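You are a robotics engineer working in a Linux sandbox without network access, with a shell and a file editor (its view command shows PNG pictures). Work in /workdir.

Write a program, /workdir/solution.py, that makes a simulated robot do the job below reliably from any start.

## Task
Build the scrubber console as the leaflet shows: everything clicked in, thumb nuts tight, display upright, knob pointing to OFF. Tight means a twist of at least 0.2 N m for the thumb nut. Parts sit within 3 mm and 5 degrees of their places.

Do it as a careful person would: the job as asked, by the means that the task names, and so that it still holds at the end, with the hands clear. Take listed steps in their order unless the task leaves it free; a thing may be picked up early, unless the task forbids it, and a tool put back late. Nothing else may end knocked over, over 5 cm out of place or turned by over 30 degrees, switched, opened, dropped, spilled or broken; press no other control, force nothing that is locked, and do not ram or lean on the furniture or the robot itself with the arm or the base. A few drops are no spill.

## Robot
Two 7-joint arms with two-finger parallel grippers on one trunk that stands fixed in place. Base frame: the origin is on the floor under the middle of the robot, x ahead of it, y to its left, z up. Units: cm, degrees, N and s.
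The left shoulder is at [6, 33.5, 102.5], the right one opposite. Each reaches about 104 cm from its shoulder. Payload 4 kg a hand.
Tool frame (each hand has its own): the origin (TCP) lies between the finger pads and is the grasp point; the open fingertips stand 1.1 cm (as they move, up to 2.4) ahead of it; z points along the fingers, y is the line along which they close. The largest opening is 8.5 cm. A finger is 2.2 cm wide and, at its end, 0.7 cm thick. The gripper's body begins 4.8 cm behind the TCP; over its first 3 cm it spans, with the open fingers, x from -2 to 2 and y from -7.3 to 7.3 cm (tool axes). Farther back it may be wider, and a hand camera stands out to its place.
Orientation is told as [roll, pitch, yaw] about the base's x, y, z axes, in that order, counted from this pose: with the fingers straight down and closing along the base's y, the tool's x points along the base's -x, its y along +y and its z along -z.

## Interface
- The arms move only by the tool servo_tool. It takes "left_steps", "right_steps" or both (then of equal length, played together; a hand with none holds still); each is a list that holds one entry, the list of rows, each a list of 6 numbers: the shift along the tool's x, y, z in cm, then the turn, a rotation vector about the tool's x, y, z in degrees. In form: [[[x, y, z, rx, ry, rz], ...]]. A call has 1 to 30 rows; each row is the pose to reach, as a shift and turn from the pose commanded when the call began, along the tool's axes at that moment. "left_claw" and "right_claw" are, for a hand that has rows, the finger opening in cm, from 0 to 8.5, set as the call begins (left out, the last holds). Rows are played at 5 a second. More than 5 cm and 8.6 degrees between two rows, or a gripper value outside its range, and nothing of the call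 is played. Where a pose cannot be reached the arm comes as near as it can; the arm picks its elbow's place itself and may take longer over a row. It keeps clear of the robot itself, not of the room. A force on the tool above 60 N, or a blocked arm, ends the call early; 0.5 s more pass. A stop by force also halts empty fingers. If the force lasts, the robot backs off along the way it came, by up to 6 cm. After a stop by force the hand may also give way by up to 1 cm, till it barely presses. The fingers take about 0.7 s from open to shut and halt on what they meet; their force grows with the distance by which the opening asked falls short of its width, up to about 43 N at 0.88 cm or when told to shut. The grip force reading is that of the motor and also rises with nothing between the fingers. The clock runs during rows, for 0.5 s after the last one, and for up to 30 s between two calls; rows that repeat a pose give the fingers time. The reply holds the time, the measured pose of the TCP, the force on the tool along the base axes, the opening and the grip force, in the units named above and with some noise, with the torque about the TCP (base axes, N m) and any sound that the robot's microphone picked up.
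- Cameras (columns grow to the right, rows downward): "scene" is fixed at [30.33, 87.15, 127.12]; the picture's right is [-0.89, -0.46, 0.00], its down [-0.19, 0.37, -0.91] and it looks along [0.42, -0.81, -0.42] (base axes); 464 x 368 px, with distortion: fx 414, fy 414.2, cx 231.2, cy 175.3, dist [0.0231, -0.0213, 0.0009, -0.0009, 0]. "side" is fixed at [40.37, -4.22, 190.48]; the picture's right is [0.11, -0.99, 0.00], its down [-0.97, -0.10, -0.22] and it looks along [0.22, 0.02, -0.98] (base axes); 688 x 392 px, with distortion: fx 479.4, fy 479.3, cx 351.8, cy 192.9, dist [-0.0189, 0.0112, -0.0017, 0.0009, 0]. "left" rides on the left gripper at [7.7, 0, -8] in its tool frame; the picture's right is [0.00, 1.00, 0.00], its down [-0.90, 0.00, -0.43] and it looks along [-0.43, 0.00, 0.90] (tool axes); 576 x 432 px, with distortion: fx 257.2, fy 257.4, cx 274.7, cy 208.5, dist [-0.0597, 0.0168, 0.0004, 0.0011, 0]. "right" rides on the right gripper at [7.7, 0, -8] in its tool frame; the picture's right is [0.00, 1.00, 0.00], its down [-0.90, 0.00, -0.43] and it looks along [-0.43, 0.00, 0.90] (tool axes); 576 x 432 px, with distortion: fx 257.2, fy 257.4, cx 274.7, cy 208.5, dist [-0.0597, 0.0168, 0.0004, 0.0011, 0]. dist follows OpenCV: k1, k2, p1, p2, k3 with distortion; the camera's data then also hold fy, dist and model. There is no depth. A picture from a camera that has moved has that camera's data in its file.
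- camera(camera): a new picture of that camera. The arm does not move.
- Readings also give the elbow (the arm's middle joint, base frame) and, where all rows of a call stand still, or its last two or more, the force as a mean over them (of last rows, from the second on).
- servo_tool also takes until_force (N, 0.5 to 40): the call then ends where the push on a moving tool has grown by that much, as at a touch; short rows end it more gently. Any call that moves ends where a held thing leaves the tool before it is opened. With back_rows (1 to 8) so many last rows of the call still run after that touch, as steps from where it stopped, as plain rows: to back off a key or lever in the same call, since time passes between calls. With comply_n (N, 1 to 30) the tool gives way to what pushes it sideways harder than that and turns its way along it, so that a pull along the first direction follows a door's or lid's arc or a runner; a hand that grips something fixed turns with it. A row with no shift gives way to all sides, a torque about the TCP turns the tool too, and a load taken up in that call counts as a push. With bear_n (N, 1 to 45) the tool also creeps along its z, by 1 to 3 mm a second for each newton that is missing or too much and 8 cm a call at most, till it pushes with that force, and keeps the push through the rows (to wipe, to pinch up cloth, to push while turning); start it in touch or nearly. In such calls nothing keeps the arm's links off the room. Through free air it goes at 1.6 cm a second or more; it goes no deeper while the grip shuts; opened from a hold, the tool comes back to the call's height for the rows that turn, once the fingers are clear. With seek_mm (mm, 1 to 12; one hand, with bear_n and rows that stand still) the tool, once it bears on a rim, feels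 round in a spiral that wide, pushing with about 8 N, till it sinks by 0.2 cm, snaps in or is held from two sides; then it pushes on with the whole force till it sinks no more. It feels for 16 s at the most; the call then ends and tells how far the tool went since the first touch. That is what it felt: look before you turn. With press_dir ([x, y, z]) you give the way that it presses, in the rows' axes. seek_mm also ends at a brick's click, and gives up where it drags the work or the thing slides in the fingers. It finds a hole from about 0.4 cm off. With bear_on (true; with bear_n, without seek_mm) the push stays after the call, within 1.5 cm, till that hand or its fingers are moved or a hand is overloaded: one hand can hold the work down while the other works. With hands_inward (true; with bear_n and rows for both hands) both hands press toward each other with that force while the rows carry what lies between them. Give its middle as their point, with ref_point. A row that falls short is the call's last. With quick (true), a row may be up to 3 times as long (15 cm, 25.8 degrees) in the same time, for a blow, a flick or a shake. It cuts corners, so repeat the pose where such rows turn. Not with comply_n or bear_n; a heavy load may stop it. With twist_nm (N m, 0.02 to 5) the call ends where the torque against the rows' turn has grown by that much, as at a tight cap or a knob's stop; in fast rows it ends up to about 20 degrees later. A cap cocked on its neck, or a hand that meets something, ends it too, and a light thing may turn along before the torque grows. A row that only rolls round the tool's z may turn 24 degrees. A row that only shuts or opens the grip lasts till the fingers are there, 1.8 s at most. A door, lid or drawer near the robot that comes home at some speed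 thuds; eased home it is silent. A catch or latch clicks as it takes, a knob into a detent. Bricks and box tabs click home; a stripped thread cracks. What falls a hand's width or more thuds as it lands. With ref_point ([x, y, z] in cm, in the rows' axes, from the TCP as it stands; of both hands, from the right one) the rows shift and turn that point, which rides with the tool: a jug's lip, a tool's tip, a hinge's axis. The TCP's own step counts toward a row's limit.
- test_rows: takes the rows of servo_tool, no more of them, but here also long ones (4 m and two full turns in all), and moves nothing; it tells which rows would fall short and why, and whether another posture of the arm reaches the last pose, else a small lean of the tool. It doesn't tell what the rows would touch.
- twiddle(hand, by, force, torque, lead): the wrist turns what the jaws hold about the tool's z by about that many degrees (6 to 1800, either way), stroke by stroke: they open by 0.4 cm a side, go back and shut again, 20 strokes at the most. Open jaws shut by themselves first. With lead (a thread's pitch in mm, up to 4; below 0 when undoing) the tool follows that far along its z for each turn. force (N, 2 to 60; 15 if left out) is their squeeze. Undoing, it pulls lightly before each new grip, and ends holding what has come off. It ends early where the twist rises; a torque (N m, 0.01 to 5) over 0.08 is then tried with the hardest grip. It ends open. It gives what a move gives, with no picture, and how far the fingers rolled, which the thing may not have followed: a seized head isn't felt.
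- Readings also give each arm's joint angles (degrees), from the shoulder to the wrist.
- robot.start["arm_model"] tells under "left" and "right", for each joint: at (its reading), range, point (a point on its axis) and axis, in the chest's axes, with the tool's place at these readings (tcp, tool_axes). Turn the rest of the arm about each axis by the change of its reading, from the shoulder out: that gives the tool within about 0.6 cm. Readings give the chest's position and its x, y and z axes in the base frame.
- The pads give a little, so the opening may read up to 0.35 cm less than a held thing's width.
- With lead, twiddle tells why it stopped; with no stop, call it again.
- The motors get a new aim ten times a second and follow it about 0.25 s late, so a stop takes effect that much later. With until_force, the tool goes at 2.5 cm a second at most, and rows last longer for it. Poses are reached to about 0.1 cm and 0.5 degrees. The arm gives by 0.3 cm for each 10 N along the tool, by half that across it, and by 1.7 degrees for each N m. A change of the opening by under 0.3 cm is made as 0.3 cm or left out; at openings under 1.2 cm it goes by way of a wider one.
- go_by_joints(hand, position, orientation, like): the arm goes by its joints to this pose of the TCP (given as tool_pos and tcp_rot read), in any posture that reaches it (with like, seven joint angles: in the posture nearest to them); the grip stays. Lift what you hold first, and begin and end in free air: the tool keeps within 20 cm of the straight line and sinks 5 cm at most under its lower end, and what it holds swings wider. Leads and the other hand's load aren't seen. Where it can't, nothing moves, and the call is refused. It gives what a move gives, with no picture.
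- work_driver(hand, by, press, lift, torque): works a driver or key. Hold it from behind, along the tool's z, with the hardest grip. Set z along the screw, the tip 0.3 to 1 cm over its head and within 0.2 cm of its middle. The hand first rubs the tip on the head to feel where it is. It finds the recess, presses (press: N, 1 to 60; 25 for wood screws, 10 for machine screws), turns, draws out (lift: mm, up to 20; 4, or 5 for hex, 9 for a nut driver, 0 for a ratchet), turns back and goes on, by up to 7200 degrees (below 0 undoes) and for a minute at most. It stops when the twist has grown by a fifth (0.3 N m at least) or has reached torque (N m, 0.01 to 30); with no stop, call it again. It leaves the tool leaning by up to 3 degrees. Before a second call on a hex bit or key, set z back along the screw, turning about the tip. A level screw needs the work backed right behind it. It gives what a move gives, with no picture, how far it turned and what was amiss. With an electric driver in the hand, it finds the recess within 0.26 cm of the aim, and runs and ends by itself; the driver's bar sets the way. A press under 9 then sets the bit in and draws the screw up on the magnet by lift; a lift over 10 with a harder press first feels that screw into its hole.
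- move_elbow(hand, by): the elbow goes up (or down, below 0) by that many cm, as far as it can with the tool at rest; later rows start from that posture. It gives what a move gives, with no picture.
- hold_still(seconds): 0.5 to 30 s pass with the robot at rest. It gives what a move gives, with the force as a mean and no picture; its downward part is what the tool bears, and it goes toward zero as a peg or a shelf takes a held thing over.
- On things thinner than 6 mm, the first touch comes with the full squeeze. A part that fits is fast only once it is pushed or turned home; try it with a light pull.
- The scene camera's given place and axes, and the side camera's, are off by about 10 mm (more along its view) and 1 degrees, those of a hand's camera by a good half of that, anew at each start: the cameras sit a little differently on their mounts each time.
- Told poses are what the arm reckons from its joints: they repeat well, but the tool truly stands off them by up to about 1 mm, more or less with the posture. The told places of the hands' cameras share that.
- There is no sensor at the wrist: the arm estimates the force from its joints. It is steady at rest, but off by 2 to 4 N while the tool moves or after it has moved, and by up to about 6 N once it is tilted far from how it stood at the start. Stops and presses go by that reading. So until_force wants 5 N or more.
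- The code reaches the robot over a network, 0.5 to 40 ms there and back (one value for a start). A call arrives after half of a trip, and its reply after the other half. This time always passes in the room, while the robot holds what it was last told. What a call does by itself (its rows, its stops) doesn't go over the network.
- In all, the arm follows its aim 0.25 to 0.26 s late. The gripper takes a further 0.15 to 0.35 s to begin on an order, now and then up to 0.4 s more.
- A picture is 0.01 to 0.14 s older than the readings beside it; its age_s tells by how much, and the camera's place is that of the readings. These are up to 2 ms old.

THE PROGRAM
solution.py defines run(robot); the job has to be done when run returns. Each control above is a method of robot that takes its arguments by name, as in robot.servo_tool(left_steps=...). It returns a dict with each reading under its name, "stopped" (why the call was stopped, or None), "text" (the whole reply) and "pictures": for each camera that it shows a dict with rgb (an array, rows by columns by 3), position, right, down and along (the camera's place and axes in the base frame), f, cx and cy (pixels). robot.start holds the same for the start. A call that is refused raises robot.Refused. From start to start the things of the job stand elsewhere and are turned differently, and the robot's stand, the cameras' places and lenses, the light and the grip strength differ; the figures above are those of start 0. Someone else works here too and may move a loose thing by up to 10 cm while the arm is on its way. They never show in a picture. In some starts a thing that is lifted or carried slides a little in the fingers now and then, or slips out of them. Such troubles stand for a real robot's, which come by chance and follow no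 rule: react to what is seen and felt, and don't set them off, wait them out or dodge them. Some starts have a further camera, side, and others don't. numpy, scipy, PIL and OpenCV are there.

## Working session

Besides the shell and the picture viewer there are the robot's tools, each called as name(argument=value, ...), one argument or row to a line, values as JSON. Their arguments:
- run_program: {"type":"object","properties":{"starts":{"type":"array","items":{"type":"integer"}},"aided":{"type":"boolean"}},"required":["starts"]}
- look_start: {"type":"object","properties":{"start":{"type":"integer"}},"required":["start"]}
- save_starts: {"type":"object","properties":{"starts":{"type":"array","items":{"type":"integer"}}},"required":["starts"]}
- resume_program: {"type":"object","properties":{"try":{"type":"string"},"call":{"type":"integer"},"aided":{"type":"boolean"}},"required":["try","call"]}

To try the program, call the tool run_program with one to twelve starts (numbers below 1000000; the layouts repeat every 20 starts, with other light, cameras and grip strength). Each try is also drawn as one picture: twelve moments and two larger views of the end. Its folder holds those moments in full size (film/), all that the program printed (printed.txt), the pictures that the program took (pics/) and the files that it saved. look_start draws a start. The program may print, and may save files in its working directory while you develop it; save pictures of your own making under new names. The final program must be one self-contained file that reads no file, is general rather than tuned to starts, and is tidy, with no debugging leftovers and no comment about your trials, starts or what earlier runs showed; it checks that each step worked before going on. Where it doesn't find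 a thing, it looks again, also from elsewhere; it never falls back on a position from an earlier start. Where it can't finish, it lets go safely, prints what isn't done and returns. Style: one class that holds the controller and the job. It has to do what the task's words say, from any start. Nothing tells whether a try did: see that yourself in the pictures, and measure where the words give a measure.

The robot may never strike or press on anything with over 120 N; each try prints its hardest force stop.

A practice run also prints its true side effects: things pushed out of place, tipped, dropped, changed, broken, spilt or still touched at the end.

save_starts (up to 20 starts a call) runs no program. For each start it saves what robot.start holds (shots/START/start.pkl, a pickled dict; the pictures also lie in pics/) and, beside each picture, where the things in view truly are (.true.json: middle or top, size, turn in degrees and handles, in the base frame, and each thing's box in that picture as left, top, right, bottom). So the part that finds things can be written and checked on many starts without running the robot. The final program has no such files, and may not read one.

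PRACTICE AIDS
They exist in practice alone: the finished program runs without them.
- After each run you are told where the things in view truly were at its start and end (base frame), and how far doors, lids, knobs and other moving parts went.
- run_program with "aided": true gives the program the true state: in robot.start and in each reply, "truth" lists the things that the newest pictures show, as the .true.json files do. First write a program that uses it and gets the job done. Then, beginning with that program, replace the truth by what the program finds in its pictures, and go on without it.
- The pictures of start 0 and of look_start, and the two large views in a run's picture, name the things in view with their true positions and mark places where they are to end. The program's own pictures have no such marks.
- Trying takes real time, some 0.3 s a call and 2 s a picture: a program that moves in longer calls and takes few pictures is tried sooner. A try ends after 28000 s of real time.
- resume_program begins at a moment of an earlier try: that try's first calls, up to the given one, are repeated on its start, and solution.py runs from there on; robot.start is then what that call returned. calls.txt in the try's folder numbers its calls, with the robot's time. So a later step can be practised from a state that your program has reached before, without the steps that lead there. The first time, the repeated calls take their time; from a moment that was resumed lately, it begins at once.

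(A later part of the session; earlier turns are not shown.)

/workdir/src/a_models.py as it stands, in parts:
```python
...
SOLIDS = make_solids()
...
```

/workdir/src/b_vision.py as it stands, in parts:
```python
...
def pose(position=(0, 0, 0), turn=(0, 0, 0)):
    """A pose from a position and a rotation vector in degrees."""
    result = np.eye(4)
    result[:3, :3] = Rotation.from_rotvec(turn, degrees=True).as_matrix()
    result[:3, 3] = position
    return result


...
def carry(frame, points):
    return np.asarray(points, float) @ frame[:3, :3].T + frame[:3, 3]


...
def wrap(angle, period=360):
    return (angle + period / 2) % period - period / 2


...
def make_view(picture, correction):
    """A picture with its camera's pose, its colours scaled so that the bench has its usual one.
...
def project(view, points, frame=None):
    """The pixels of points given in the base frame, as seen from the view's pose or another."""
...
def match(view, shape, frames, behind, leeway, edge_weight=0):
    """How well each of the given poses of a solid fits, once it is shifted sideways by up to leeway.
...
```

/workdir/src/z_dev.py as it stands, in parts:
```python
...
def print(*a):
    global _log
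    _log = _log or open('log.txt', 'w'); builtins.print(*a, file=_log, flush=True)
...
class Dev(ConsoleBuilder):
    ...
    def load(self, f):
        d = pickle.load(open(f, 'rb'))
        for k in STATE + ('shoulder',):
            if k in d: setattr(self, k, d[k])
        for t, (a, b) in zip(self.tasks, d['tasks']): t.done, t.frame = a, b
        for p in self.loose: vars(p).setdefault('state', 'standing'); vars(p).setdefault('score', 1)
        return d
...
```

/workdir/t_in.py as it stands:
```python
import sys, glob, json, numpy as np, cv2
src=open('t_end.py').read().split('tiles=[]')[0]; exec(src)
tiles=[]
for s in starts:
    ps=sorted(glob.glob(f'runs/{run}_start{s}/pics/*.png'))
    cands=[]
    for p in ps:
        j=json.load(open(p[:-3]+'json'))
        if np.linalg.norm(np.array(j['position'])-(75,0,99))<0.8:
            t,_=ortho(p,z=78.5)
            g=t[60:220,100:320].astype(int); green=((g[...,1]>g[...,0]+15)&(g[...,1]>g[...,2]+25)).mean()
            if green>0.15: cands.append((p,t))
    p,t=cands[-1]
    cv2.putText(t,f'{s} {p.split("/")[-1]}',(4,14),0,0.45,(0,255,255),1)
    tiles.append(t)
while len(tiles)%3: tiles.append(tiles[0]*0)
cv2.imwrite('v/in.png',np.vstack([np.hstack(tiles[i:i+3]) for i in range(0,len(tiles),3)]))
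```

```bash
cd /workdir; python t_in.py 046 72 73 74 75 76 77 78 79 80 55 56 58; python t_end.py 046 72 73 74 75 76 77 78 79 80 55 56 58; ls v | head -80
```

```text
a.png
b.png
end.png
in.png
jig.png
k.png
m.png
m1.png
m15.png
nuts.png
rest.png
s0_left.png
s0_right.png
s0_scene.png
s0_side.png
```

View /workdir/v/in.png

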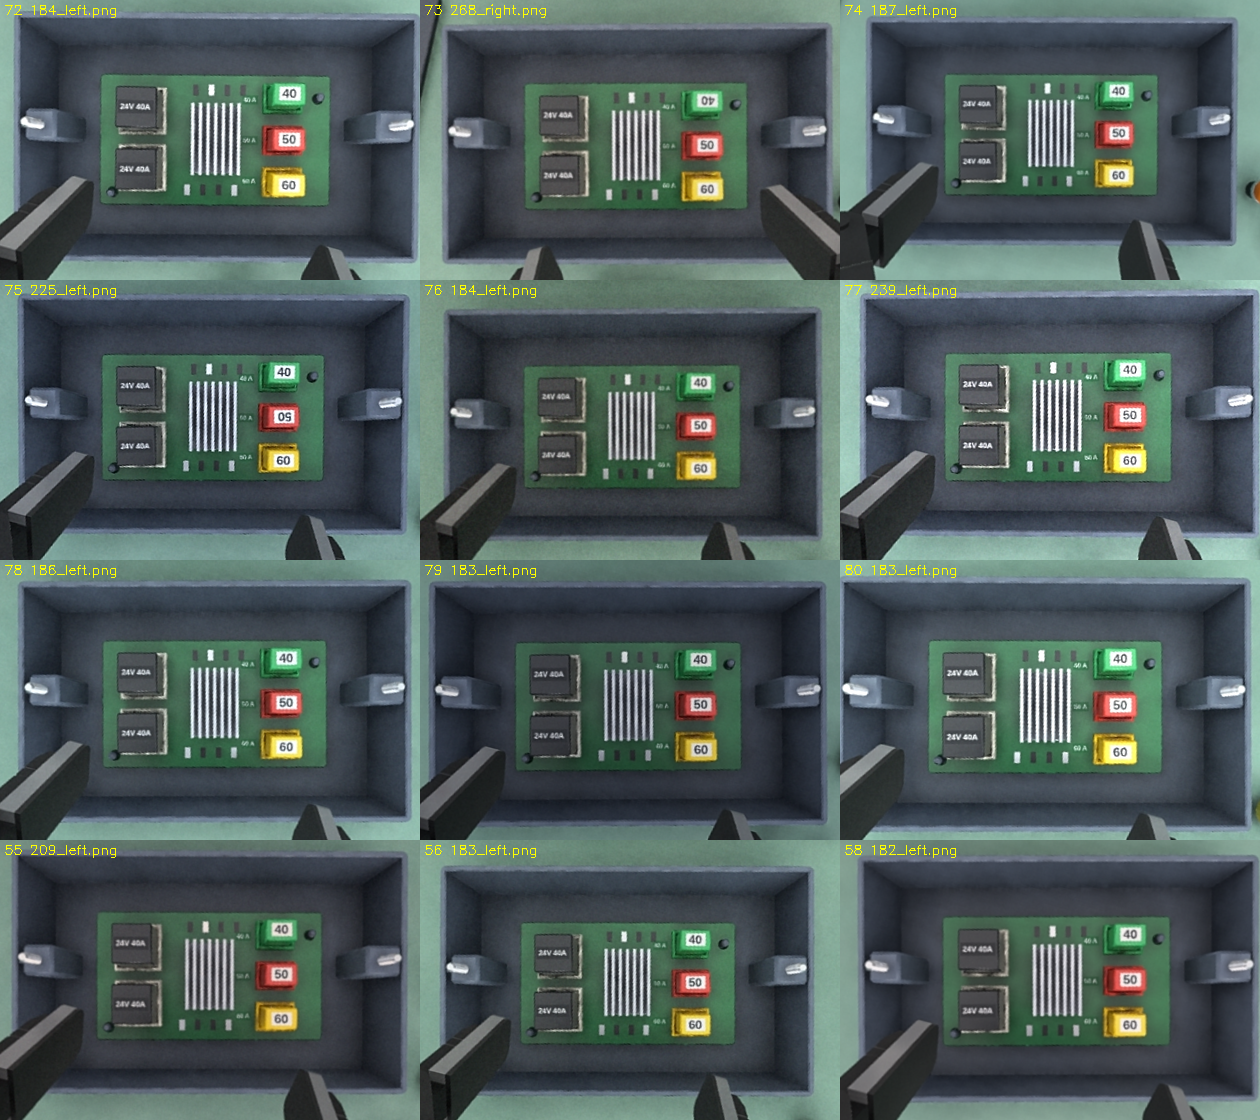

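```bash
cd /workdir && cat src/a_models.py
```

```text
"""Builds the scrubber console in the order of its leaflet.

Everything is found with the hand cameras, by fitting simple solid models to the pictures.
Units are cm, degrees and N. A pose is a 4 x 4 matrix. A part's own frame has its origin in the
middle of its foot and z up; on the finished console x runs to the reader's right and y away.
"""
from itertools import product
from types import SimpleNamespace as Record

import cv2
import numpy as np
from scipy import fft
from scipy.ndimage import zoom as zoom_array
from scipy.optimize import least_squares
from scipy.spatial.transform import Rotation

# ---------------------------------------------------------------- the parts

BENCH_Z, BENCH_X, BENCH_Y, LEAFLET_X = 74.0, (50.3, 100.0), 68.0, 89.0
COLOURS = {
    'bench': (125, 160, 138), 'slate': (79, 86, 92), 'rim': (105, 116, 127), 'board': (68, 131, 84),
    'yellow': (232, 208, 70), 'brass': (218, 190, 86), 'red': (202, 74, 66), 'green': (68, 168, 94),
    'blue': (68, 112, 194), 'purple': (144, 97, 196), 'orange': (231, 154, 70),
    'white': (222, 225, 220), 'grey': (166, 175, 174), 'black': (64, 68, 66), 'dark': (30, 30, 24),
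    'screen': (191, 213, 183), 'cream': (203, 208, 187), 'chrome': (180, 191, 184), 'steel': (64, 72, 79),
}


def disc(r, x=0.0, y=0.0):
    """A circle, as points with their outward normals."""
    a = np.linspace(0, 2 * np.pi, 16 if r < 0.5 else 32, endpoint=False)
    normals = np.c_[np.cos(a), np.sin(a)]
    points = normals * r + (x, y)
    return Record(centre=np.array([x, y]), half=np.zeros(2), r=r, corners=points, points=points, normals=normals)


def oblong(w, h, x=0.0, y=0.0):
    """A rectangle, as its corners and as points along its sides with their outward normals."""
    half = np.array([w, h]) / 2
    points, normals = [], []
    for n in np.array([(1, 0), (0, 1), (-1, 0), (0, -1)]):
        along = np.array([-n[1], n[0]])
        span = abs(along @ half) - 0.22
        for t in np.linspace(-span, span, int(4 * span ** 0.7) + 3) if span > 0 else [0]:
            points.append(n * half + t * along + (x, y))
            normals.append(n)
    corners = half * [(1, 1), (-1, 1), (-1, -1), (1, -1)] + (x, y)
    corners = np.r_[corners, points] if max(w, h) > 6 else corners
    return Record(centre=np.array([x, y]), half=half, r=0.0, corners=corners,
                  points=np.array(points), normals=np.array(normals))


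def block(outline, z0, z1, colour, taper=1.0, edges='top'):
    """A convex piece of a solid. Edges names the outlines that are sharp enough to measure by."""
    def lift(points, z, scale):
        return np.c_[outline.centre + (points - outline.centre) * scale, np.full(len(points), z)]
    levels = [level for word, level in (('top', (z1, taper)), ('foot', (z0, 1.0))) if word in edges]
    return Record(foot=lift(outline.corners, z0, 1.0), top=lift(outline.corners, z1, taper), z0=z0, z1=z1,
                  outline=outline, colour=colour, points=[lift(outline.points, *level) for level in levels],
                  normals=[np.c_[outline.normals, np.zeros(len(outline.normals))] for _ in levels])


def decal(outline, z, colour, edges='top'):
    """A flat patch of colour that faces up, or down if it is at the solid's foot."""
    return block(outline, z, z, colour, edges=edges)


def solid(colour, blocks, symmetry):
    """Symmetry is the turn that leaves a part looking the same, 0 if it is round; at its waist it is widest."""
    corners = np.vstack([np.r_[b.foot, b.top] for b in blocks])
    radii = np.linalg.norm(corners[:, :2], axis=1)
    widest = corners[radii > radii.max() - 0.02, 2]
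    sole = list(product(*[np.linspace(-half, half, int(half) + 2) for half in blocks[0].outline.half], [0]))
    sharp = [(i, p, n) for i, b in enumerate(blocks) for p, n in zip(b.points, b.normals)]
    return Record(colour=colour, blocks=blocks, symmetry=symmetry, corners=corners, hull=np.r_[corners, sole],
                  size=np.ptp(corners, axis=0), radius=radii.max(), waist=(widest.min() + widest.max()) / 2,
                  owner=np.concatenate([np.full(len(p), i) for i, p, _ in sharp]),
                  points=np.vstack([p for _, p, _ in sharp]), normals=np.vstack([n for _, _, n in sharp]))


RIM_Z, BOSS_Z, STUD_TOP, PLATE = 5.9, 1.9, 7.5, 0.6
STUDS = ((-11.3, 0.8), (11.3, 0.8))
SOCKETS = ((-5.4, 2.1), (-5.4, -2.1))
HOLDERS = {'yellow': (5.0, -3.1), 'red': (5.0, 0.0), 'green': (5.0, 3.1)}
LENS_HOLES = {'purple': (8.0, 5.4), 'orange': (-8.0, 5.4)}
BUTTON_HOLES = {'white': (4.6, -4.5), 'blue': (-4.6, -4.5), 'green': (-9.2, -4.5)}
WINDOW, SHAFT, COLLAR = (0.0, 5.0), (9.2, -4.5), (0.0, -0.8)


def make_solids():
    bosses = ((-3, 0), (4, 0), (-7.8, 4), (7.8, -4))
    housing = [block(oblong(26, 16), 0, RIM_Z, 'rim'), decal(oblong(25.2, 15.2), RIM_Z, 'slate')]
    housing += [decal(disc(0.6, *at), BOSS_Z, 'rim') for at in bosses]

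    board = [block(oblong(17.6, 10), 0, PLATE, 'board')]
    board += [decal(disc(0.37, *at), PLATE, 'dark') for at in ((7.8, 3.2), (-7.8, -4))]
    for at in SOCKETS:
        board += [block(oblong(3.5, 3.5, *at), PLATE, 1.2, 'cream'), decal(oblong(2.9, 2.9, *at), 1.2, 'board', '')]
    for colour, at in HOLDERS.items():
        board += [block(oblong(2.9, 2.2, *at), PLATE, 1.2, colour), decal(oblong(2.3, 1.6, *at), 1.2, 'board', '')]
    board += [block(oblong(3.42, 5), PLATE, 2.5, 'black', edges='')]
    board += [decal(oblong(0.22, 5, 0.534 * i), 2.5, 'white') for i in range(-3, 4)]

    fascia = [block(oblong(26, 16), 0, PLATE, 'slate'), decal(oblong(8.9, 2.7, *WINDOW), PLATE, 'bench', '')]
    for holes, r in ((LENS_HOLES, 1.31), (BUTTON_HOLES, 1.71)):
        for colour, at in holes.items():
            fascia += [decal(disc(r, *at), PLATE, colour), decal(disc(r - 0.25, *at), PLATE, 'slate')]
    fascia += [block(disc(0.9, *SHAFT), PLATE, 0.78, 'grey'), block(disc(2.1, *COLLAR), PLATE, 1.7, 'yellow'),
               decal(disc(1.13, *COLLAR), 1.7, 'dark')]

    solids = {
        'housing': solid('slate', housing, 360),
        'board': solid('board', board, 360),
        'fascia': solid('slate', fascia, 360),
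        'relay': solid('black', [block(oblong(2.8, 2.8), 0, 2.6, 'black', edges='top foot'),
                                 decal(oblong(2.0, 0.4), 2.6, 'grey', '')], 180),
        'nut': solid('brass', [block(disc(0.75), 0, 0.4, 'brass', edges=''),
                               block(disc(1.32), 0.4, 1.5, 'brass', edges='top foot'),
                               decal(disc(0.34), 1.5, 'dark'), decal(disc(0.34), 0, 'dark', '')], 0),
        'display': solid('screen', [block(oblong(8.8, 2.6), 0, 1.2, 'black', edges='foot'),
                                    block(oblong(9.6, 3.4), 1.2, 2.0, 'black'),
                                    decal(oblong(8.46, 2.46), 2.0, 'screen'),
                                    decal(oblong(4.84, 0.5, -1.37, -0.66), 2.0, 'black')], 360),
        'knob': solid('grey', [block(disc(1.43), 0, 1.55, 'grey'),
                               decal(oblong(0.25, 0.95, 0, 0.7), 1.8, 'red', ''), decal(disc(0.4), 0, 'dark', '')], 360),
        'stop button': solid('red', [block(disc(1.1), 0, 2.0, 'black', edges='foot'),
                                     block(disc(1.45), 2.0, 2.5, 'black', edges=''),
                                     block(disc(1.9), 2.5, 3.6, 'red', edges='foot'),
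                                     block(disc(1.9), 3.6, 4.05, 'red', taper=0.84, edges='foot')], 0),
    }
    for colour in HOLDERS:
        solids[colour + ' fuse'] = solid(colour, [block(oblong(2.2, 1.5), 0, 2.5, colour, edges='top foot'),
                                                  decal(oblong(1.44, 0.94), 2.5, 'white'),
                                                  decal(oblong(0.8, 0.5), 2.5, 'grey', '')], 180)
    for colour in LENS_HOLES:
        solids[colour + ' lens'] = solid(colour, [block(disc(0.8), 0, 1.2, 'black', edges='foot'),
                                                  block(disc(1.05), 1.2, 1.55, 'chrome', edges=''),
                                                  block(disc(1.05), 1.55, 2.05, colour, edges='foot'),
                                                  block(disc(1.05), 2.05, 2.65, colour, taper=0.5, edges='foot')], 0)
    for colour in BUTTON_HOLES:
        solids[colour + ' button'] = solid(colour, [block(disc(1.1), 0, 1.2, 'black', edges='foot'),
                                                    block(disc(1.42), 1.2, 2.05, 'chrome'),
                                                    block(disc(1.15), 2.05, 2.45, colour)], 0)
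    return solids


SOLIDS = make_solids()
PLATES = ('board', 'fascia')
JIG = solid('steel', [block(oblong(31, 19.6), 0, 0.8, 'steel')]
            + [block(oblong(4, 4, 12.4 * i, 7.4 * j), 0.8, 2.5, 'cream') for i in (-1, 1) for j in (-1, 1)]
            + [block(oblong(26, 16), 0.8, 1.2, 'steel')], 360)
WALLS = solid('steel', [block(oblong(*size), 1.2, RIM_Z, 'steel') for side in (-1, 1)
                        for size in ((26, 0.4, 0, 7.8 * side), (0.4, 16, 12.8 * side, 0), (2, 2, 11.3 * side, 0.8))]
              + [block(disc(0.3, *at), RIM_Z, STUD_TOP, 'chrome') for at in STUDS], 360)
```

```bash
cd /workdir && cp -r src src_bak_2005 && grep -n "^def " src/b_vision.py && sed -n '/^def make_view/,/^def gripper_mask/p' src/b_vision.py | head -90 && sed -n '/^def follow_pointer/,/^# ---\|^def [a-z_]*(.*):$/p' src/b_vision.py | head -40
```

```text
4:def pose(position=(0, 0, 0), turn=(0, 0, 0)):
12:def shifted(frame, shift):
17:def carry(frame, points):
21:def inverse(frame):
25:def turn_of(frame):
29:def yaw_of(frame):
33:def lean_of(frame):
37:def wrap(angle, period=360):
41:def apart(one, other):
46:def between(start, goal, step, turn):
54:def beside(points, outline):
60:def blocks_near(points, things, distance):
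68:def gaps(points, things, limit=1.0):
77:def crowding(points, things):
83:def rise(points, things, margin, floor=BENCH_Z):
91:def make_view(picture, correction):
110:def project(view, points, frame=None):
122:def back_project(view, pixel, z):
129:def pixels_per_cm(view, point):
133:def misfit(view, colour):
147:def sharpness(view):
156:def fill(image, pixels, value):
160:def draw(view, shape, frame, corner=(0, 0), size=None, zoom=1.0):
178:def cut(image, corner, size):
184:def grow(mask, by):
188:def unexplained(view, things):
198:def middle_of(shape, frame):
202:def match(view, shape, frames, behind, leeway, edge_weight=0):
245:def best(matches):
249:def patches(view, shape, colours, behind, z):
263:def hide(view, shape, frame, margin=3):
267:def follow_pointer(view, frame):
283:def candidates(view, kind, behind):
303:def overlap(one, other):
309:def outweighs(old, new):
315:def vacant(view, part):
321:def spot(view, kinds, known):
341:def fallen_poses(shape, point, step):
355:def strays(view, shape, behind, points):
362:def examine(views, behinds, shape, point):
378:def find_edges(view, shape, frame, camera, reach):
411:def fit_edges(views, shape, place, spread, reaches):
439:def edge_reaches(shape):
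444:def refine(view, shape, frame, spread, reaches=(3, 2, 1.5), axes=None):
458:def find_plate(view, shape, behind):
472:def find_housing(view):
483:def calibrate(views, sightings):
510:def fingertip(width):
515:def gripper_boxes(width):
526:def gripper_mask(view, width, margin):
534:def gripper_points(width):
543:def attitude(heading, tilt):
548:def tilt_of(tool):
552:def route(start, goal):
557:def grip_pose(grip, heading, tilt):
def make_view(picture, correction):
    """A picture with its camera's pose, its colours scaled so that the bench has its usual one.

    The bench is told by its mild green, which outlasts a warm or cold cast. No colour shows brighter than the ceiling.
    """
    told = np.eye(4)
    told[:3, :3] = Rotation.from_matrix(np.array([picture[k] for k in ('right', 'down', 'along')]).T).as_matrix()
    told[:3, 3] = picture['position']
    rgb, gain = picture['rgb'].astype(np.float32), np.ones(3, np.float32)
    r, g, b = cv2.blur(rgb, (4, 4))[::4, ::4].reshape(-1, 3).T
    bench = (g * g > 1.2 * r * b) & (g * g < 1.75 * r * b) & (g > 0.9 * r) & (g > 0.5 * np.percentile(g, 90))
    if bench.mean() > 0.02:
        gain *= np.array(COLOURS['bench']) / [np.median(c[bench]) for c in (r, g, b)]
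    lens = np.array([[picture['f'], 0, picture['cx']], [0, picture.get('fy', picture['f']), picture['cy']], [0, 0, 1]])
    return Record(rgb=cv2.GaussianBlur(rgb * gain, (0, 0), 0.6), ceiling=255 * gain, told=told, frame=told @ correction,
                  lens=lens, dist=np.array(picture.get('dist', np.zeros(5)), float), shape=rgb.shape[:2],
                  hidden=np.zeros(rgb.shape[:2], np.uint8), misfits={})


def project(view, points, frame=None):
    """The pixels of points given in the base frame, as seen from the view's pose or another."""
    frame = view.frame if frame is None else frame
    local = (np.reshape(points, (-1, 3)) - frame[:3, 3]) @ frame[:3, :3]
    x, y = np.clip(local[:, :2] / np.maximum(local[:, 2:], 0.5), -3, 3).T
    k1, k2, p1, p2, k3 = view.dist
    r2 = np.minimum(x * x + y * y, 3)
    gain = 1 + r2 * (k1 + r2 * (k2 + r2 * k3))
    bent = np.c_[x * gain + 2 * p1 * x * y + p2 * (r2 + 2 * x * x), y * gain + p1 * (r2 + 2 * y * y) + 2 * p2 * x * y]
    return bent * np.diag(view.lens)[:2] + view.lens[:2, 2]


def back_project(view, pixel, z):
    """The point at height z that a pixel shows."""
    x, y = cv2.undistortPoints(np.array([[pixel]], float), view.lens, view.dist)[0, 0]
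    ray = view.frame[:3, :3] @ (x, y, 1)
    return view.frame[:3, 3] + ray * (z - view.frame[2, 3]) / min(ray[2], -0.05)


def pixels_per_cm(view, point):
    return view.lens[0, 0] / max(carry(inverse(view.frame), point)[2], 3)


def misfit(view, colour):
    """How far each pixel is from a colour under any usual shading: 0 fits, 1 is another colour."""
    if colour not in view.misfits:
        tint = np.array(COLOURS[colour], np.float32)
        low, high = {'bench': (0.55, 1.15), 'white': (0.85, 1.3), 'screen': (0.85, 1.3), 'chrome': (0.45, 1.3),
                     'dark': (0.0, 2.2), 'black': (0.3, 1.5), 'slate': (0.55, 1.5), 'rim': (0.45, 1.2),
                     'grey': (0.55, 1.12), 'steel': (0.25, 1.9)}.get(colour, (0.5, 1.25))
        shade = np.clip(view.rgb @ (tint / (tint @ tint)), low, high)
        off = np.linalg.norm(view.rgb - np.minimum(shade[..., None] * tint, view.ceiling), axis=2)
        room = np.linalg.norm(view.rgb, axis=2) * {'bench': 0.09, 'steel': 0.06}.get(colour, 0.2) + 6
        view.misfits[colour] = np.minimum(off / room, 1)
    return view.misfits[colour]


def sharpness(view):
    """How much of an edge each pixel lies on, from 0 to 1."""
    if 'edges' not in view.misfits:
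        slopes = np.dstack([cv2.Scharr(view.rgb, -1, *way) / 32 for way in ((1, 0), (0, 1))])
        slope = np.linalg.norm(slopes, axis=2) / (np.linalg.norm(view.rgb, axis=2) + 40)
        view.misfits['edges'] = np.tanh(cv2.GaussianBlur(slope, (0, 0), 0.5) / 0.05)
    return view.misfits['edges']


def fill(image, pixels, value):
    cv2.fillConvexPoly(image, cv2.convexHull(np.round(pixels * 16).astype(np.int32)), int(value), shift=4)


def draw(view, shape, frame, corner=(0, 0), size=None, zoom=1.0):
    """A picture of a solid: 0 beside it, 2 i + 1 on the side of its block i and 2 i + 2 on an end of that."""
    image = np.zeros(view.shape if size is None else size, np.uint8)
    eye = carry(inverse(frame), view.frame[:3, 3])[2]
    order = list(enumerate(shape.blocks))
    if eye < shape.size[2]:
        order.sort(key=lambda item: -abs(np.clip(eye, item[1].z0, item[1].z1) - eye))
    for i, b in order:
        foot, top = np.split((project(view, carry(frame, np.r_[b.foot, b.top])) - corner) * zoom, 2)
        if b.z1 > b.z0:
            fill(image, np.r_[foot, top], 2 * i + 1)
        if eye > b.z1 > 0:
            fill(image, top, 2 * i + 2)
        elif eye < b.z0 and (b.z1 > b.z0 or b.z0 == 0):
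            fill(image, foot, 2 * i + 2)
    return image


def cut(image, corner, size):
    """A part of an image, with zeros where it reaches over the border."""
    move = np.float32([[1, 0, -corner[0]], [0, 1, -corner[1]]])
def follow_pointer(view, frame):
    """The pose of a knob-sized part, turned so that its y runs along the red mark on its top; None if it has none."""
    shape = SOLIDS['knob']
    rows, columns = np.nonzero(grow(draw(view, shape, frame) == 0, 1) == 0)
    r, g, b = view.rgb[rows, columns].T
    redness = np.maximum(r - np.maximum(g, b) - 15, 0) * (g < 0.93 * view.ceiling[1])
    top = carry(frame, (0, 0, shape.size[2]))
    if redness.sum() < 1.5 * pixels_per_cm(view, top) ** 2 or np.count_nonzero(redness) < 3:
        return None
    pixels = np.c_[columns, rows][redness > 0]
    mark = carry(inverse(frame), [back_project(view, pixel, top[2]) for pixel in pixels])[:, :2]
    along = np.linalg.eigh(np.cov(mark.T, aweights=redness[redness > 0]))[1][:, 1]
    x, y = along * np.sign(along @ mark.mean(0))
    return frame @ pose(turn=(0, 0, np.degrees(np.arctan2(-x, y))))


def candidates(view, kind, behind):
```

```bash
cd /workdir && cat src/z_dev.py; cat mk.sh; grep -n -B3 -A1 "^close relay" runs/044_start2015/log.txt | cut -c1-200 | head -12
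```

```text
import pickle, os, time, json, re
np.set_printoptions(suppress=True, precision=2, linewidth=200)
import builtins
_log = None
def print(*a):
    global _log
    _log = _log or open('log.txt', 'w'); builtins.print(*a, file=_log, flush=True)
def _f(T): return f'{T[:3,3].round(2)} yaw {yaw_of(T):.1f} lean {lean_of(T):.1f}'
NAMES = {'board': 'relay board', 'fascia': 'console fascia', 'relay': 'plug-in relay', 'fuse': 'cartridge fuse', 'nut': 'thumb nut', 'lens': 'signal lens', 'display': 'hour display', 'button': 'push button', 'knob': 'water knob', 'stop button': 'stop button'}
class Spy:
    def __init__(self, robot, n=0): self.r, self.n, self.start, self.Refused, self.truth, self.last = robot, n, robot.start, robot.Refused, None, None
    def __getattr__(self, name):
        def call(**kw):
            out = getattr(self.r, name)(**kw); self.n += 1; self.last = name
            if name == 'camera':
                tr = out.get('truth'); self.truth = tr.get('things', tr) if isinstance(tr, dict) else tr
            h = next((h for h in SIDES if h + '_steps' in kw), kw.get('hand'))
            if h and name != 'test_rows':
                extra = [l for l in out['text'].split('\n') if l and not re.match(r'(clock|left_|right_|chest|(left|right) joints allow)', l)]
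                extra = [re.sub(r'; the commanded pose.*|\((left|right) hand\)', '', l).replace('the force on the tool changed by as much as was asked', 'force') for l in extra if not l.startswith('stops so far')]
                rows = kw.get(h + '_steps', [[[]]])[0]
                o = {k.replace(h + '_', ''): (np.round(v, 2).tolist()) for k, v in kw.items() if not k.endswith('steps') and k not in ('hand', 'press_dir')}
                print(f" #{self.n} {out['clock']} {h[0]} {len(rows)}r {o} -> {out[h+'_tool_pos']} F{out[h+'_ft_force']} M{out[h+'_moment']} w{out[h+'_width']} {extra or ''}")
            return out
        return call
STATE = ('aim', 'posture', 'mount', 'housing', 'loose', 'busy', 'upset', 'lost_at')
class Dev(ConsoleBuilder):
    watch = None; drop = None; task = None
    def save(self, **more):
        if self.robot.last == 'camera': self.set_fingers(self.busy, 8.5)
        pickle.dump(dict({k: getattr(self, k) for k in STATE}, tasks=[(t.done, t.frame) for t in self.tasks], shoulder=self.shoulder, **more), open(f'state_{self.robot.n}.pkl', 'wb'))
        print('STATE', self.robot.n)
    def load(self, f):
        d = pickle.load(open(f, 'rb'))
        for k in STATE + ('shoulder',):
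            if k in d: setattr(self, k, d[k])
        for t, (a, b) in zip(self.tasks, d['tasks']): t.done, t.frame = a, b
        for p in self.loose: vars(p).setdefault('state', 'standing'); vars(p).setdefault('score', 1)
        return d
    def true(self, kind, near=None):
        name = NAMES.get(kind) or NAMES[kind.split()[-1]]
        l = [x for x in self.robot.truth or [] if x['name'] == name]
        if near is not None: l = sorted(l, key=lambda x: np.linalg.norm(np.array(x['centre']) - near))[:1]
        return [(x['centre'], x['yaw'], x['tilt']) for x in l]
    def plan_grasp(self, task, part):
        t0 = time.time(); hand, g = super().plan_grasp(task, part)
        print('plan', task.kind, part.state, _f(part.frame), hand, f'head {yaw_of(part.frame @ g):.0f} tilt {180 - lean_of(g):.0f} room {gaps(carry(part.frame @ g, gripper_points(task.grip.width + SPARE)), self.obstacles(hand, part)).min():.2f} {time.time() - t0:.1f}s')
        return hand, g
    def plan_rescue(self, part):
        t0 = time.time(); options = super().plan_rescue(part)
        if not options: print('rescue', part.kind, 'no options'); return options
        cost, hand, tool, pinch, tilt = min(options, key=lambda o: o[0])
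        print('rescue', part.kind, hand, tool[:3, 3], f'head {yaw_of(tool):.0f} tilt {np.degrees(np.arcsin(tool[2, 0])):.0f}->{tilt:.0f} w {pinch.width:.2f}/{pinch.opening:.2f} pc {pinch.cost:.1f} cost {cost:.1f} {time.time() - t0:.1f}s')
        return options
    def plan_drag(self, part):
        hand, tool, way = super().plan_drag(part)
        print('DRAG', part.kind, hand, tool[:3, 3], f'head {yaw_of(tool):.0f} tilt {tilt_of(tool):.0f} way', way); return hand, tool, way
    def plan_set_down(self, hand, tilt):
        f = super().plan_set_down(hand, tilt); print('setdown', _f(f), f'head {yaw_of(f @ inverse(self.held.hold)):.0f}'); return f
    def measure_part(self, hand, task, before):
        part = super().measure_part(hand, task, before)
        print('close', task.kind, part and _f(part.frame), 'true', self.true(task.kind, before.frame[:3, 3]))
        return part
    def suspects(self, hand, view, kind):
        t0 = time.time(); r = super().suspects(hand, view, kind)
        print('suspects', kind, r, 'true', self.true(kind), f'{time.time() - t0:.1f}s'); self.snap(hand, what='search', kind=kind); return r
    def study(self, kind, point):
        self.studying = (kind, point); part = super().study(kind, point); self.studying = None
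        print('study', kind, point, '->', part.frame is not None and (part.state, middle_of(SOLIDS[kind], part.frame), f'yaw {yaw_of(part.frame):.0f} lean {lean_of(part.frame):.0f}'), 'fit', [round(float(part.score), 2)], 'true', self.true(kind, point)); return part
    studying = None
    def look_at(self, hand, point, place):
        v = super().look_at(hand, point, place)
        if self.studying: self.snap(hand, what='study', kind=self.studying[0], point=point)
        else:
            seat = self.housing[hand] @ self.tasks[15].frame; f = follow_pointer(v, seat); self.snap(hand, what='pointer', kind='knob')
            print('POINTER', f is not None and round(yaw_of(inverse(seat) @ f), 1), self.true('knob'))
        return v
    def plan_fitting(self, hand, task, hold):
        c, way = super().plan_fitting(hand, task, hold)
        return c, way @ pose(turn=(0, 0, CFG.get('knob', 0) * (task.kind == 'knob' and self.held is not None)))
    def unwind(self, hand):
        print('UNWIND', hand, self.reading[hand + '_joint angles']); super().unwind(hand)
    def look(self, hand):
        if self.reading['clock'] > CFG.get('cap', 2400): raise Timeout()
        self.view = super().look(hand); return self.view
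    def snap(self, hand, **more):
        v = self.view
        pickle.dump(dict(hand=hand, told=v.told, frame=v.frame, lens=v.lens, ceiling=v.ceiling, dist=v.dist, rgb=np.clip(v.rgb, 0, 255).round().astype(np.uint8), width=self.width(hand), truth=self.robot.truth,
                         housing=self.housing[hand], frames=[t.frame for t in self.tasks], loose=self.loose, **more), open(f'snap_{self.robot.n:03d}.pkl', 'wb'))
    def sight_part(self, hand, task, view, carried):
        hold = self.held.hold; self.snap(hand, what='sight', kind=task.kind, tool=self.tool(hand), hold=hold, carried=carried)
        v = Record(**{**vars(view), 'hidden': view.hidden.copy()})
        super().sight_part(hand, task, view, carried); T = self.tool(hand); P = T @ self.held.hold
        share = refine(v, task.shape, P, [0.001] * 6, (1.5,))[1]
        mid = carry(P, (0, 0, task.shape.size[2] / 2)); moved = (P - T @ hold)[:3, 3]
        print('sight', task.kind, 'mid', mid, f'yaw {yaw_of(P):.1f} lean {lean_of(P):.1f}', 'moved', moved, f'share {share:.2f}', 'true', self.true(task.kind, mid), 'SLID' if moved[2] < -0.15 else '')
    def sight_seat(self, hand, task, view):
        self.watch = seat = super().sight_seat(hand, task, view)
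        print('   seat off', (seat - self.carrier_frame(hand, task.carrier) @ task.seat)[:3, 3])
        return seat
    def play(self, hand, path, *a, **k):
        r = super().play(hand, path, *a, **k)
        if self.watch is not None and self.held:
            rel = inverse(self.watch) @ self.tool(hand) @ self.held.hold
            if rel[2, 3] < 2.5 and np.linalg.norm(rel[:2, 3]) < 2: print('      rel', rel[:3, 3], turn_of(rel))
        return r
    def glide(self, hand, *goals, **options):
        if self.held and self.drop is not None and len(goals) > 6:
            share, self.drop = self.drop, None
            path = [self.aim[hand]]
            for g in goals: path += between(path[-1], g, CARRY_STEP, 7.5)
            n = 5 + int(share * (len(path) - 8))
            self.play(hand, path[1:n]); held, self.held = self.held, None
            self.play(hand, path[n:n + 3], held.width + 1.0)
            self.lost_at = (self.tool(hand) @ held.hold)[:3, 3]
            print('DROPPED', held.part.kind, 'from', held.part.frame[:3, 3], 'at', (path[n] @ held.hold)[:3, 3])
            self.held = held; self.release(hand)
            raise Setback('dropped on purpose')
        super().glide(hand, *goals, **options)
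        error = inverse(goals[-1]) @ self.tool(hand)
        if np.linalg.norm(error[:3, 3]) > 0.4 or np.linalg.norm(turn_of(error)) > 2: print('SHORT', error[:3, 3], turn_of(error))
    def cheapest(self, options):
        try: return super().cheapest(options)
        except Setback as e: raise Abort(e)
    def locate(self, kind):
        try: return super().locate(kind)
        except Setback as e:
            if 'not found' in str(e): raise Abort(e)
            raise
    def tighten(self, task):
        if CFG.get('tighten', 1): super().tighten(task)
    def fit(self, task):
        print('=====', task.kind); self.watch = None; i = next(i for i, t in enumerate(self.tasks) if t is task)
        self.drop = RNG.uniform(*CFG.get('where', (0, 1))) if i in CFG.get('drops', []) else None
        try: super().fit(task)
        except Abort as e:
            print('ABORT', e); self.let_go(); task.frame = task.frame if task.frame is not None else pose((30, 0, -30))
        self.save()
        if not task.done: print('FAILED', task.kind)
class Abort(Exception): pass
class Timeout(Exception): pass
CFG = json.load(open('/workdir/cfg.json'))
CFG.update(CFG.get('per', {}).get((re.findall(r'start(\d+)', os.getcwd()) + [''])[0], {}))
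RNG = np.random.default_rng([CFG.get('seed', 0)] + [int(x) for x in re.findall(r'start(\d+)', os.getcwd())])
def run(robot):
    cfg = CFG
    if 'arm_model' not in robot.start: robot.start['arm_model'] = pickle.load(open('/workdir/shots/0/start.pkl', 'rb'))['arm_model']
    b = Dev(Spy(robot))
    if robot.start['clock'] > 0:
        b.robot.n = int(re.search(r'state_(\d+)', cfg['state']).group(1)); b.load('/workdir/runs/' + cfg['state'])
    else:
        b.prepare(); b.save()
        for p in b.loose: print(p.kind, _f(p.frame))
    if cfg['upto'] < 0: return exec(open('/workdir/exp.py').read(), dict(globals(), b=b, robot=b.robot))
    for i, t in enumerate(b.tasks[:cfg['upto']]):
        if not t.done and i not in cfg.get('skip', []):
            try: b.fit(t)
            except Timeout: print('TIMEOUT'); break
            if not t.done and t.carrier == 'housing': break
    if b.held: b.release(b.busy)
    b.park(b.busy)
#!/bin/sh
# dev build: mk.sh UPTO [state] [skip list] [extra json]
cd /workdir; cat src/a_models.py src/b_vision.py src/c_job.py src/z_dev.py > solution.py; python -c "import ast;ast.parse(open('solution.py').read())"; python -m pyflakes solution.py 2>/dev/null | head
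[ -n "$1" ] && echo "{\"upto\": $1, \"state\": \"$2\", \"skip\": [$3]${4:+, $4}}" > cfg.json; cat cfg.json
70-plan relay standing [55.48 18.05 74.  ] yaw -120.0 lean 0.0 left head -30 tilt 16 room 1.00 0.2s
71- #55 106.9 r 16r {} -> [49.86, -44.84, 100.2] F[1.2, 0.2, 1.9] M[-0.32, 0.33, 0.08] w8.51 
72- #56 109.6 l 11r {'claw': 8.5} -> [55.39, 18.09, 83.21] F[-1.8, 0.5, 1.2] M[-0.22, -0.21, 0.1] w8.51 
73:close relay [55.56 17.95 74.  ] yaw -117.4 lean 0.0 true [([55.6, 18.0, 75.3], -117.0, 0)]
74- #58 112.3 l 4r {'claw': 3.8} -> [55.4, 18.0, 80.22] F[-2.1, 0.5, 0.2] M[-0.19, -0.23, 0.1] w3.81 
--
104-===== relay
105-plan relay standing [70.58 22.41 74.  ] yaw -72.0 lean 0.0 left head 18 tilt 20 room 1.00 1.3s
106- #76 140.1 l 9r {'claw': 8.5} -> [70.21, 22.35, 83.2] F[-0.9, 0.7, 1.3] M[-0.23, -0.12, 0.05] w8.51 
107:close relay [70.58 22.39 74.  ] yaw -76.4 lean 0.0 true [([70.6, 22.5, 75.3], -77.0, 0)]
108- #78 142.6 l 4r {'claw': 3.8} -> [70.18, 22.25, 80.25] F[-0.2, 0.0, 1.5] M[-0.09, -0.05, 0.09] w3.77 
--
```

View /workdir/v/end.png

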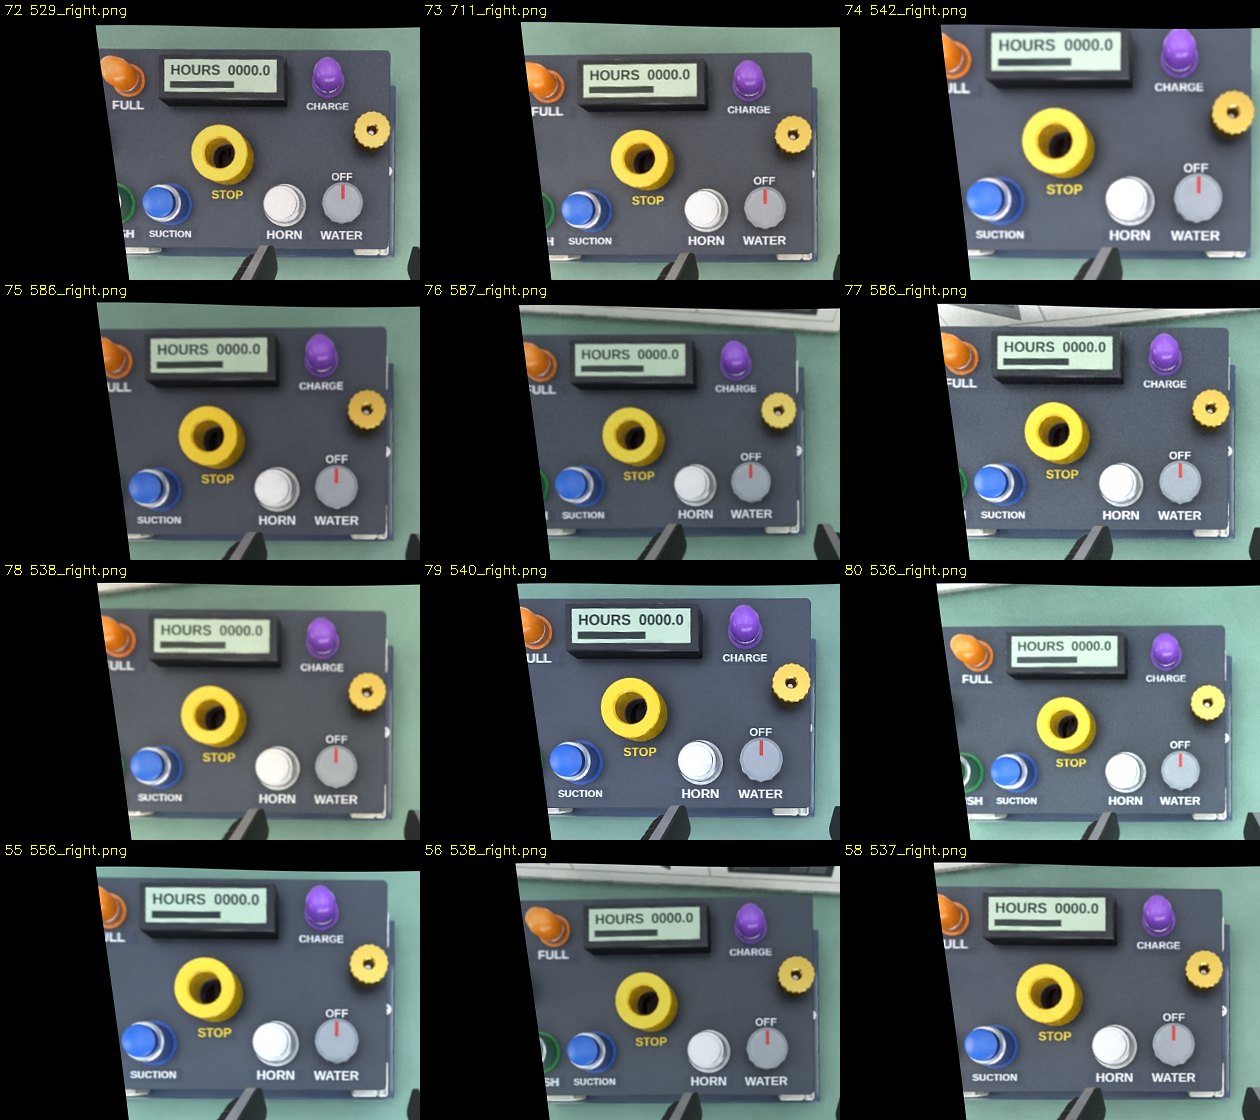

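```bash
cd /workdir
cat > t_pdata.py <<'EOF'
import glob, re, json, pickle, sys
from PIL import Image
exec(open('src/a_models.py').read()); exec(open('src/b_vision.py').read())
out=[]
for d in sorted(glob.glob('runs/0[34]*_start*')):
    try: lines=open(d+'/log.txt').read().split('\n')
    except Exception: continue
    st=sorted(glob.glob(d+'/state_*.pkl'))
    if not st or int(d[5:8])<36: continue
    mount=pickle.load(open(st[0],'rb'))['mount']
    n=None
    for l in lines:
        m=re.match(r' #(\d+) [\d.]+ ([lr]) ',l)
        if m: n,h=int(m[1]),{'l':'left','r':'right'}[m[2]]
        m=re.match(r'close (relay|\w+ fuse) \[\s*(\S+)\s+(\S+)\s+(\S+)\s*\] yaw (\S+) lean \S+ true \[\(\[(.*)\], (\S+), (\d+)\)\]',l)
        if m:
            p=f'{d}/pics/{n+1:03d}_{h}.png'
            try: j=json.load(open(p[:-3]+'json')); j['rgb']=np.array(Image.open(p).convert('RGB'))
            except Exception as e: print('no',p); continue
            v=make_view(j,mount[h]); F=pose([float(m[i]) for i in (2,3,4)],(0,0,float(m[5])))
            top=SOLIDS[m[1]].size[2]
            g=np.arange(-1.6,1.6001,0.025); X,Y=np.meshgrid(g,-g)
            px=project(v,carry(F,np.c_[X.ravel(),Y.ravel(),np.full(X.size,top)])).reshape(*X.shape,2).astype('f4')
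            out.append(dict(run=d,kind=m[1],hand=h,pic=p,frame=F,mount=mount[h],err=wrap(float(m[7])-float(m[5])),tilt=int(m[8]),patch=cv2.remap(v.rgb,px[...,0],px[...,1],cv2.INTER_CUBIC)))
pickle.dump(out,open('pdata.pkl','wb')); print(len(out))
import collections
print(collections.Counter((o['kind'],int(round(o['err']/90))%4,o['tilt']>20) for o in out))
sel=[o for o in out if abs(o['err'])>20 or o['tilt']>20][:30]+out[::max(1,len(out)//30)][:30]
t=[np.clip(o['patch'],0,255).astype('u1')[...,::-1].copy() for o in sel]
for i,o in zip(t,sel): cv2.putText(i,f"{o['err']:.0f} {o['tilt']}",(2,12),0,0.4,(0,255,255))
while len(t)%10: t.append(t[0]*0)
cv2.imwrite('v/a.png',np.vstack([np.hstack(t[i:i+10]) for i in range(0,len(t),10)]))
EOF
python t_pdata.py | tail -5
```

```text
no runs/044_start2023/pics/188_right.png
no runs/044_start2023/pics/209_left.png
no runs/044_start2023/pics/229_left.png
49
Counter({('relay', 0, False): 32, ('yellow fuse', 0, False): 8, ('green fuse', 0, False): 5, ('red fuse', 0, False): 3, ('yellow fuse', 2, False): 1})
```

View /workdir/v/a.png

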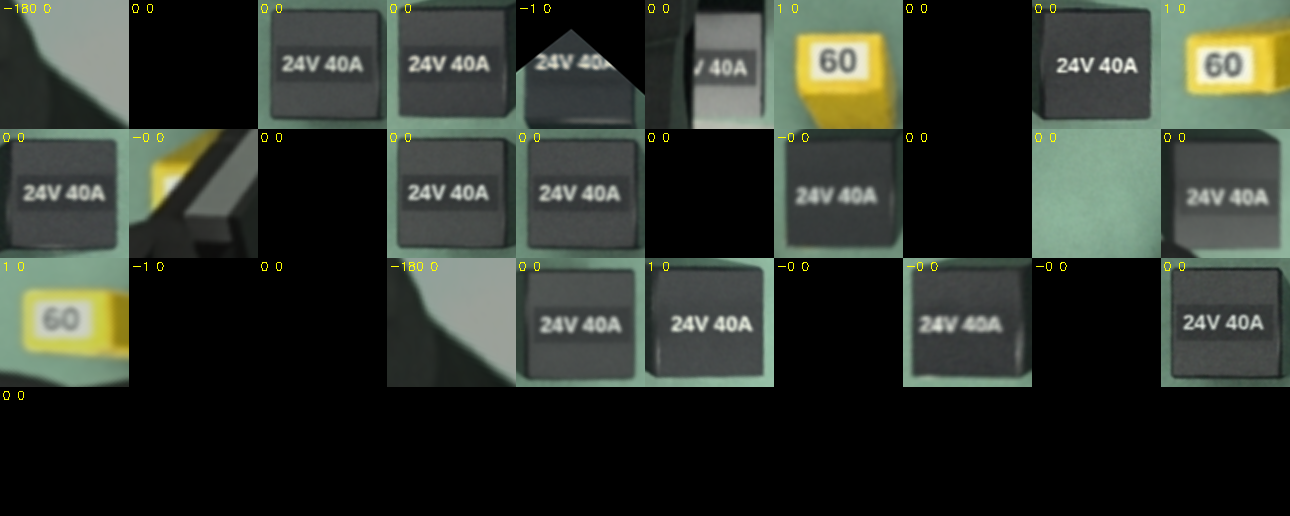

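```bash
cd /workdir && python - <<'EOF'
s=open('t_pdata.py').read()
s=s.replace("    n=None\n","    n=None\n    cams=[int(l.split()[0]) for l in open(d+'/calls.txt') if l.split()[-1]=='camera']; pics=sorted(p for p in glob.glob(d+'/pics/*.png') if '/000_' not in p)\n    if len(cams)!=len(pics): print('mismatch',d,len(cams),len(pics)); continue\n    picof=dict(zip(cams,pics))\n")
s=s.replace("p=f'{d}/pics/{n+1:03d}_{h}.png'","p=picof.get(n+1,'none.png')")
open('t_pdata.py','w').write(s)
EOF
python t_pdata.py | tail -8
```

```text
mismatch runs/037_start43 51 32
mismatch runs/038_start43 301 260
mismatch runs/039_start43 57 16
232
Counter({('relay', 0, False): 92, ('yellow fuse', 0, False): 44, ('red fuse', 0, False): 43, ('green fuse', 0, False): 42, ('relay', 2, False): 5, ('yellow fuse', 2, False): 2, ('red fuse', 2, False): 2, ('green fuse', 2, False): 2})
```

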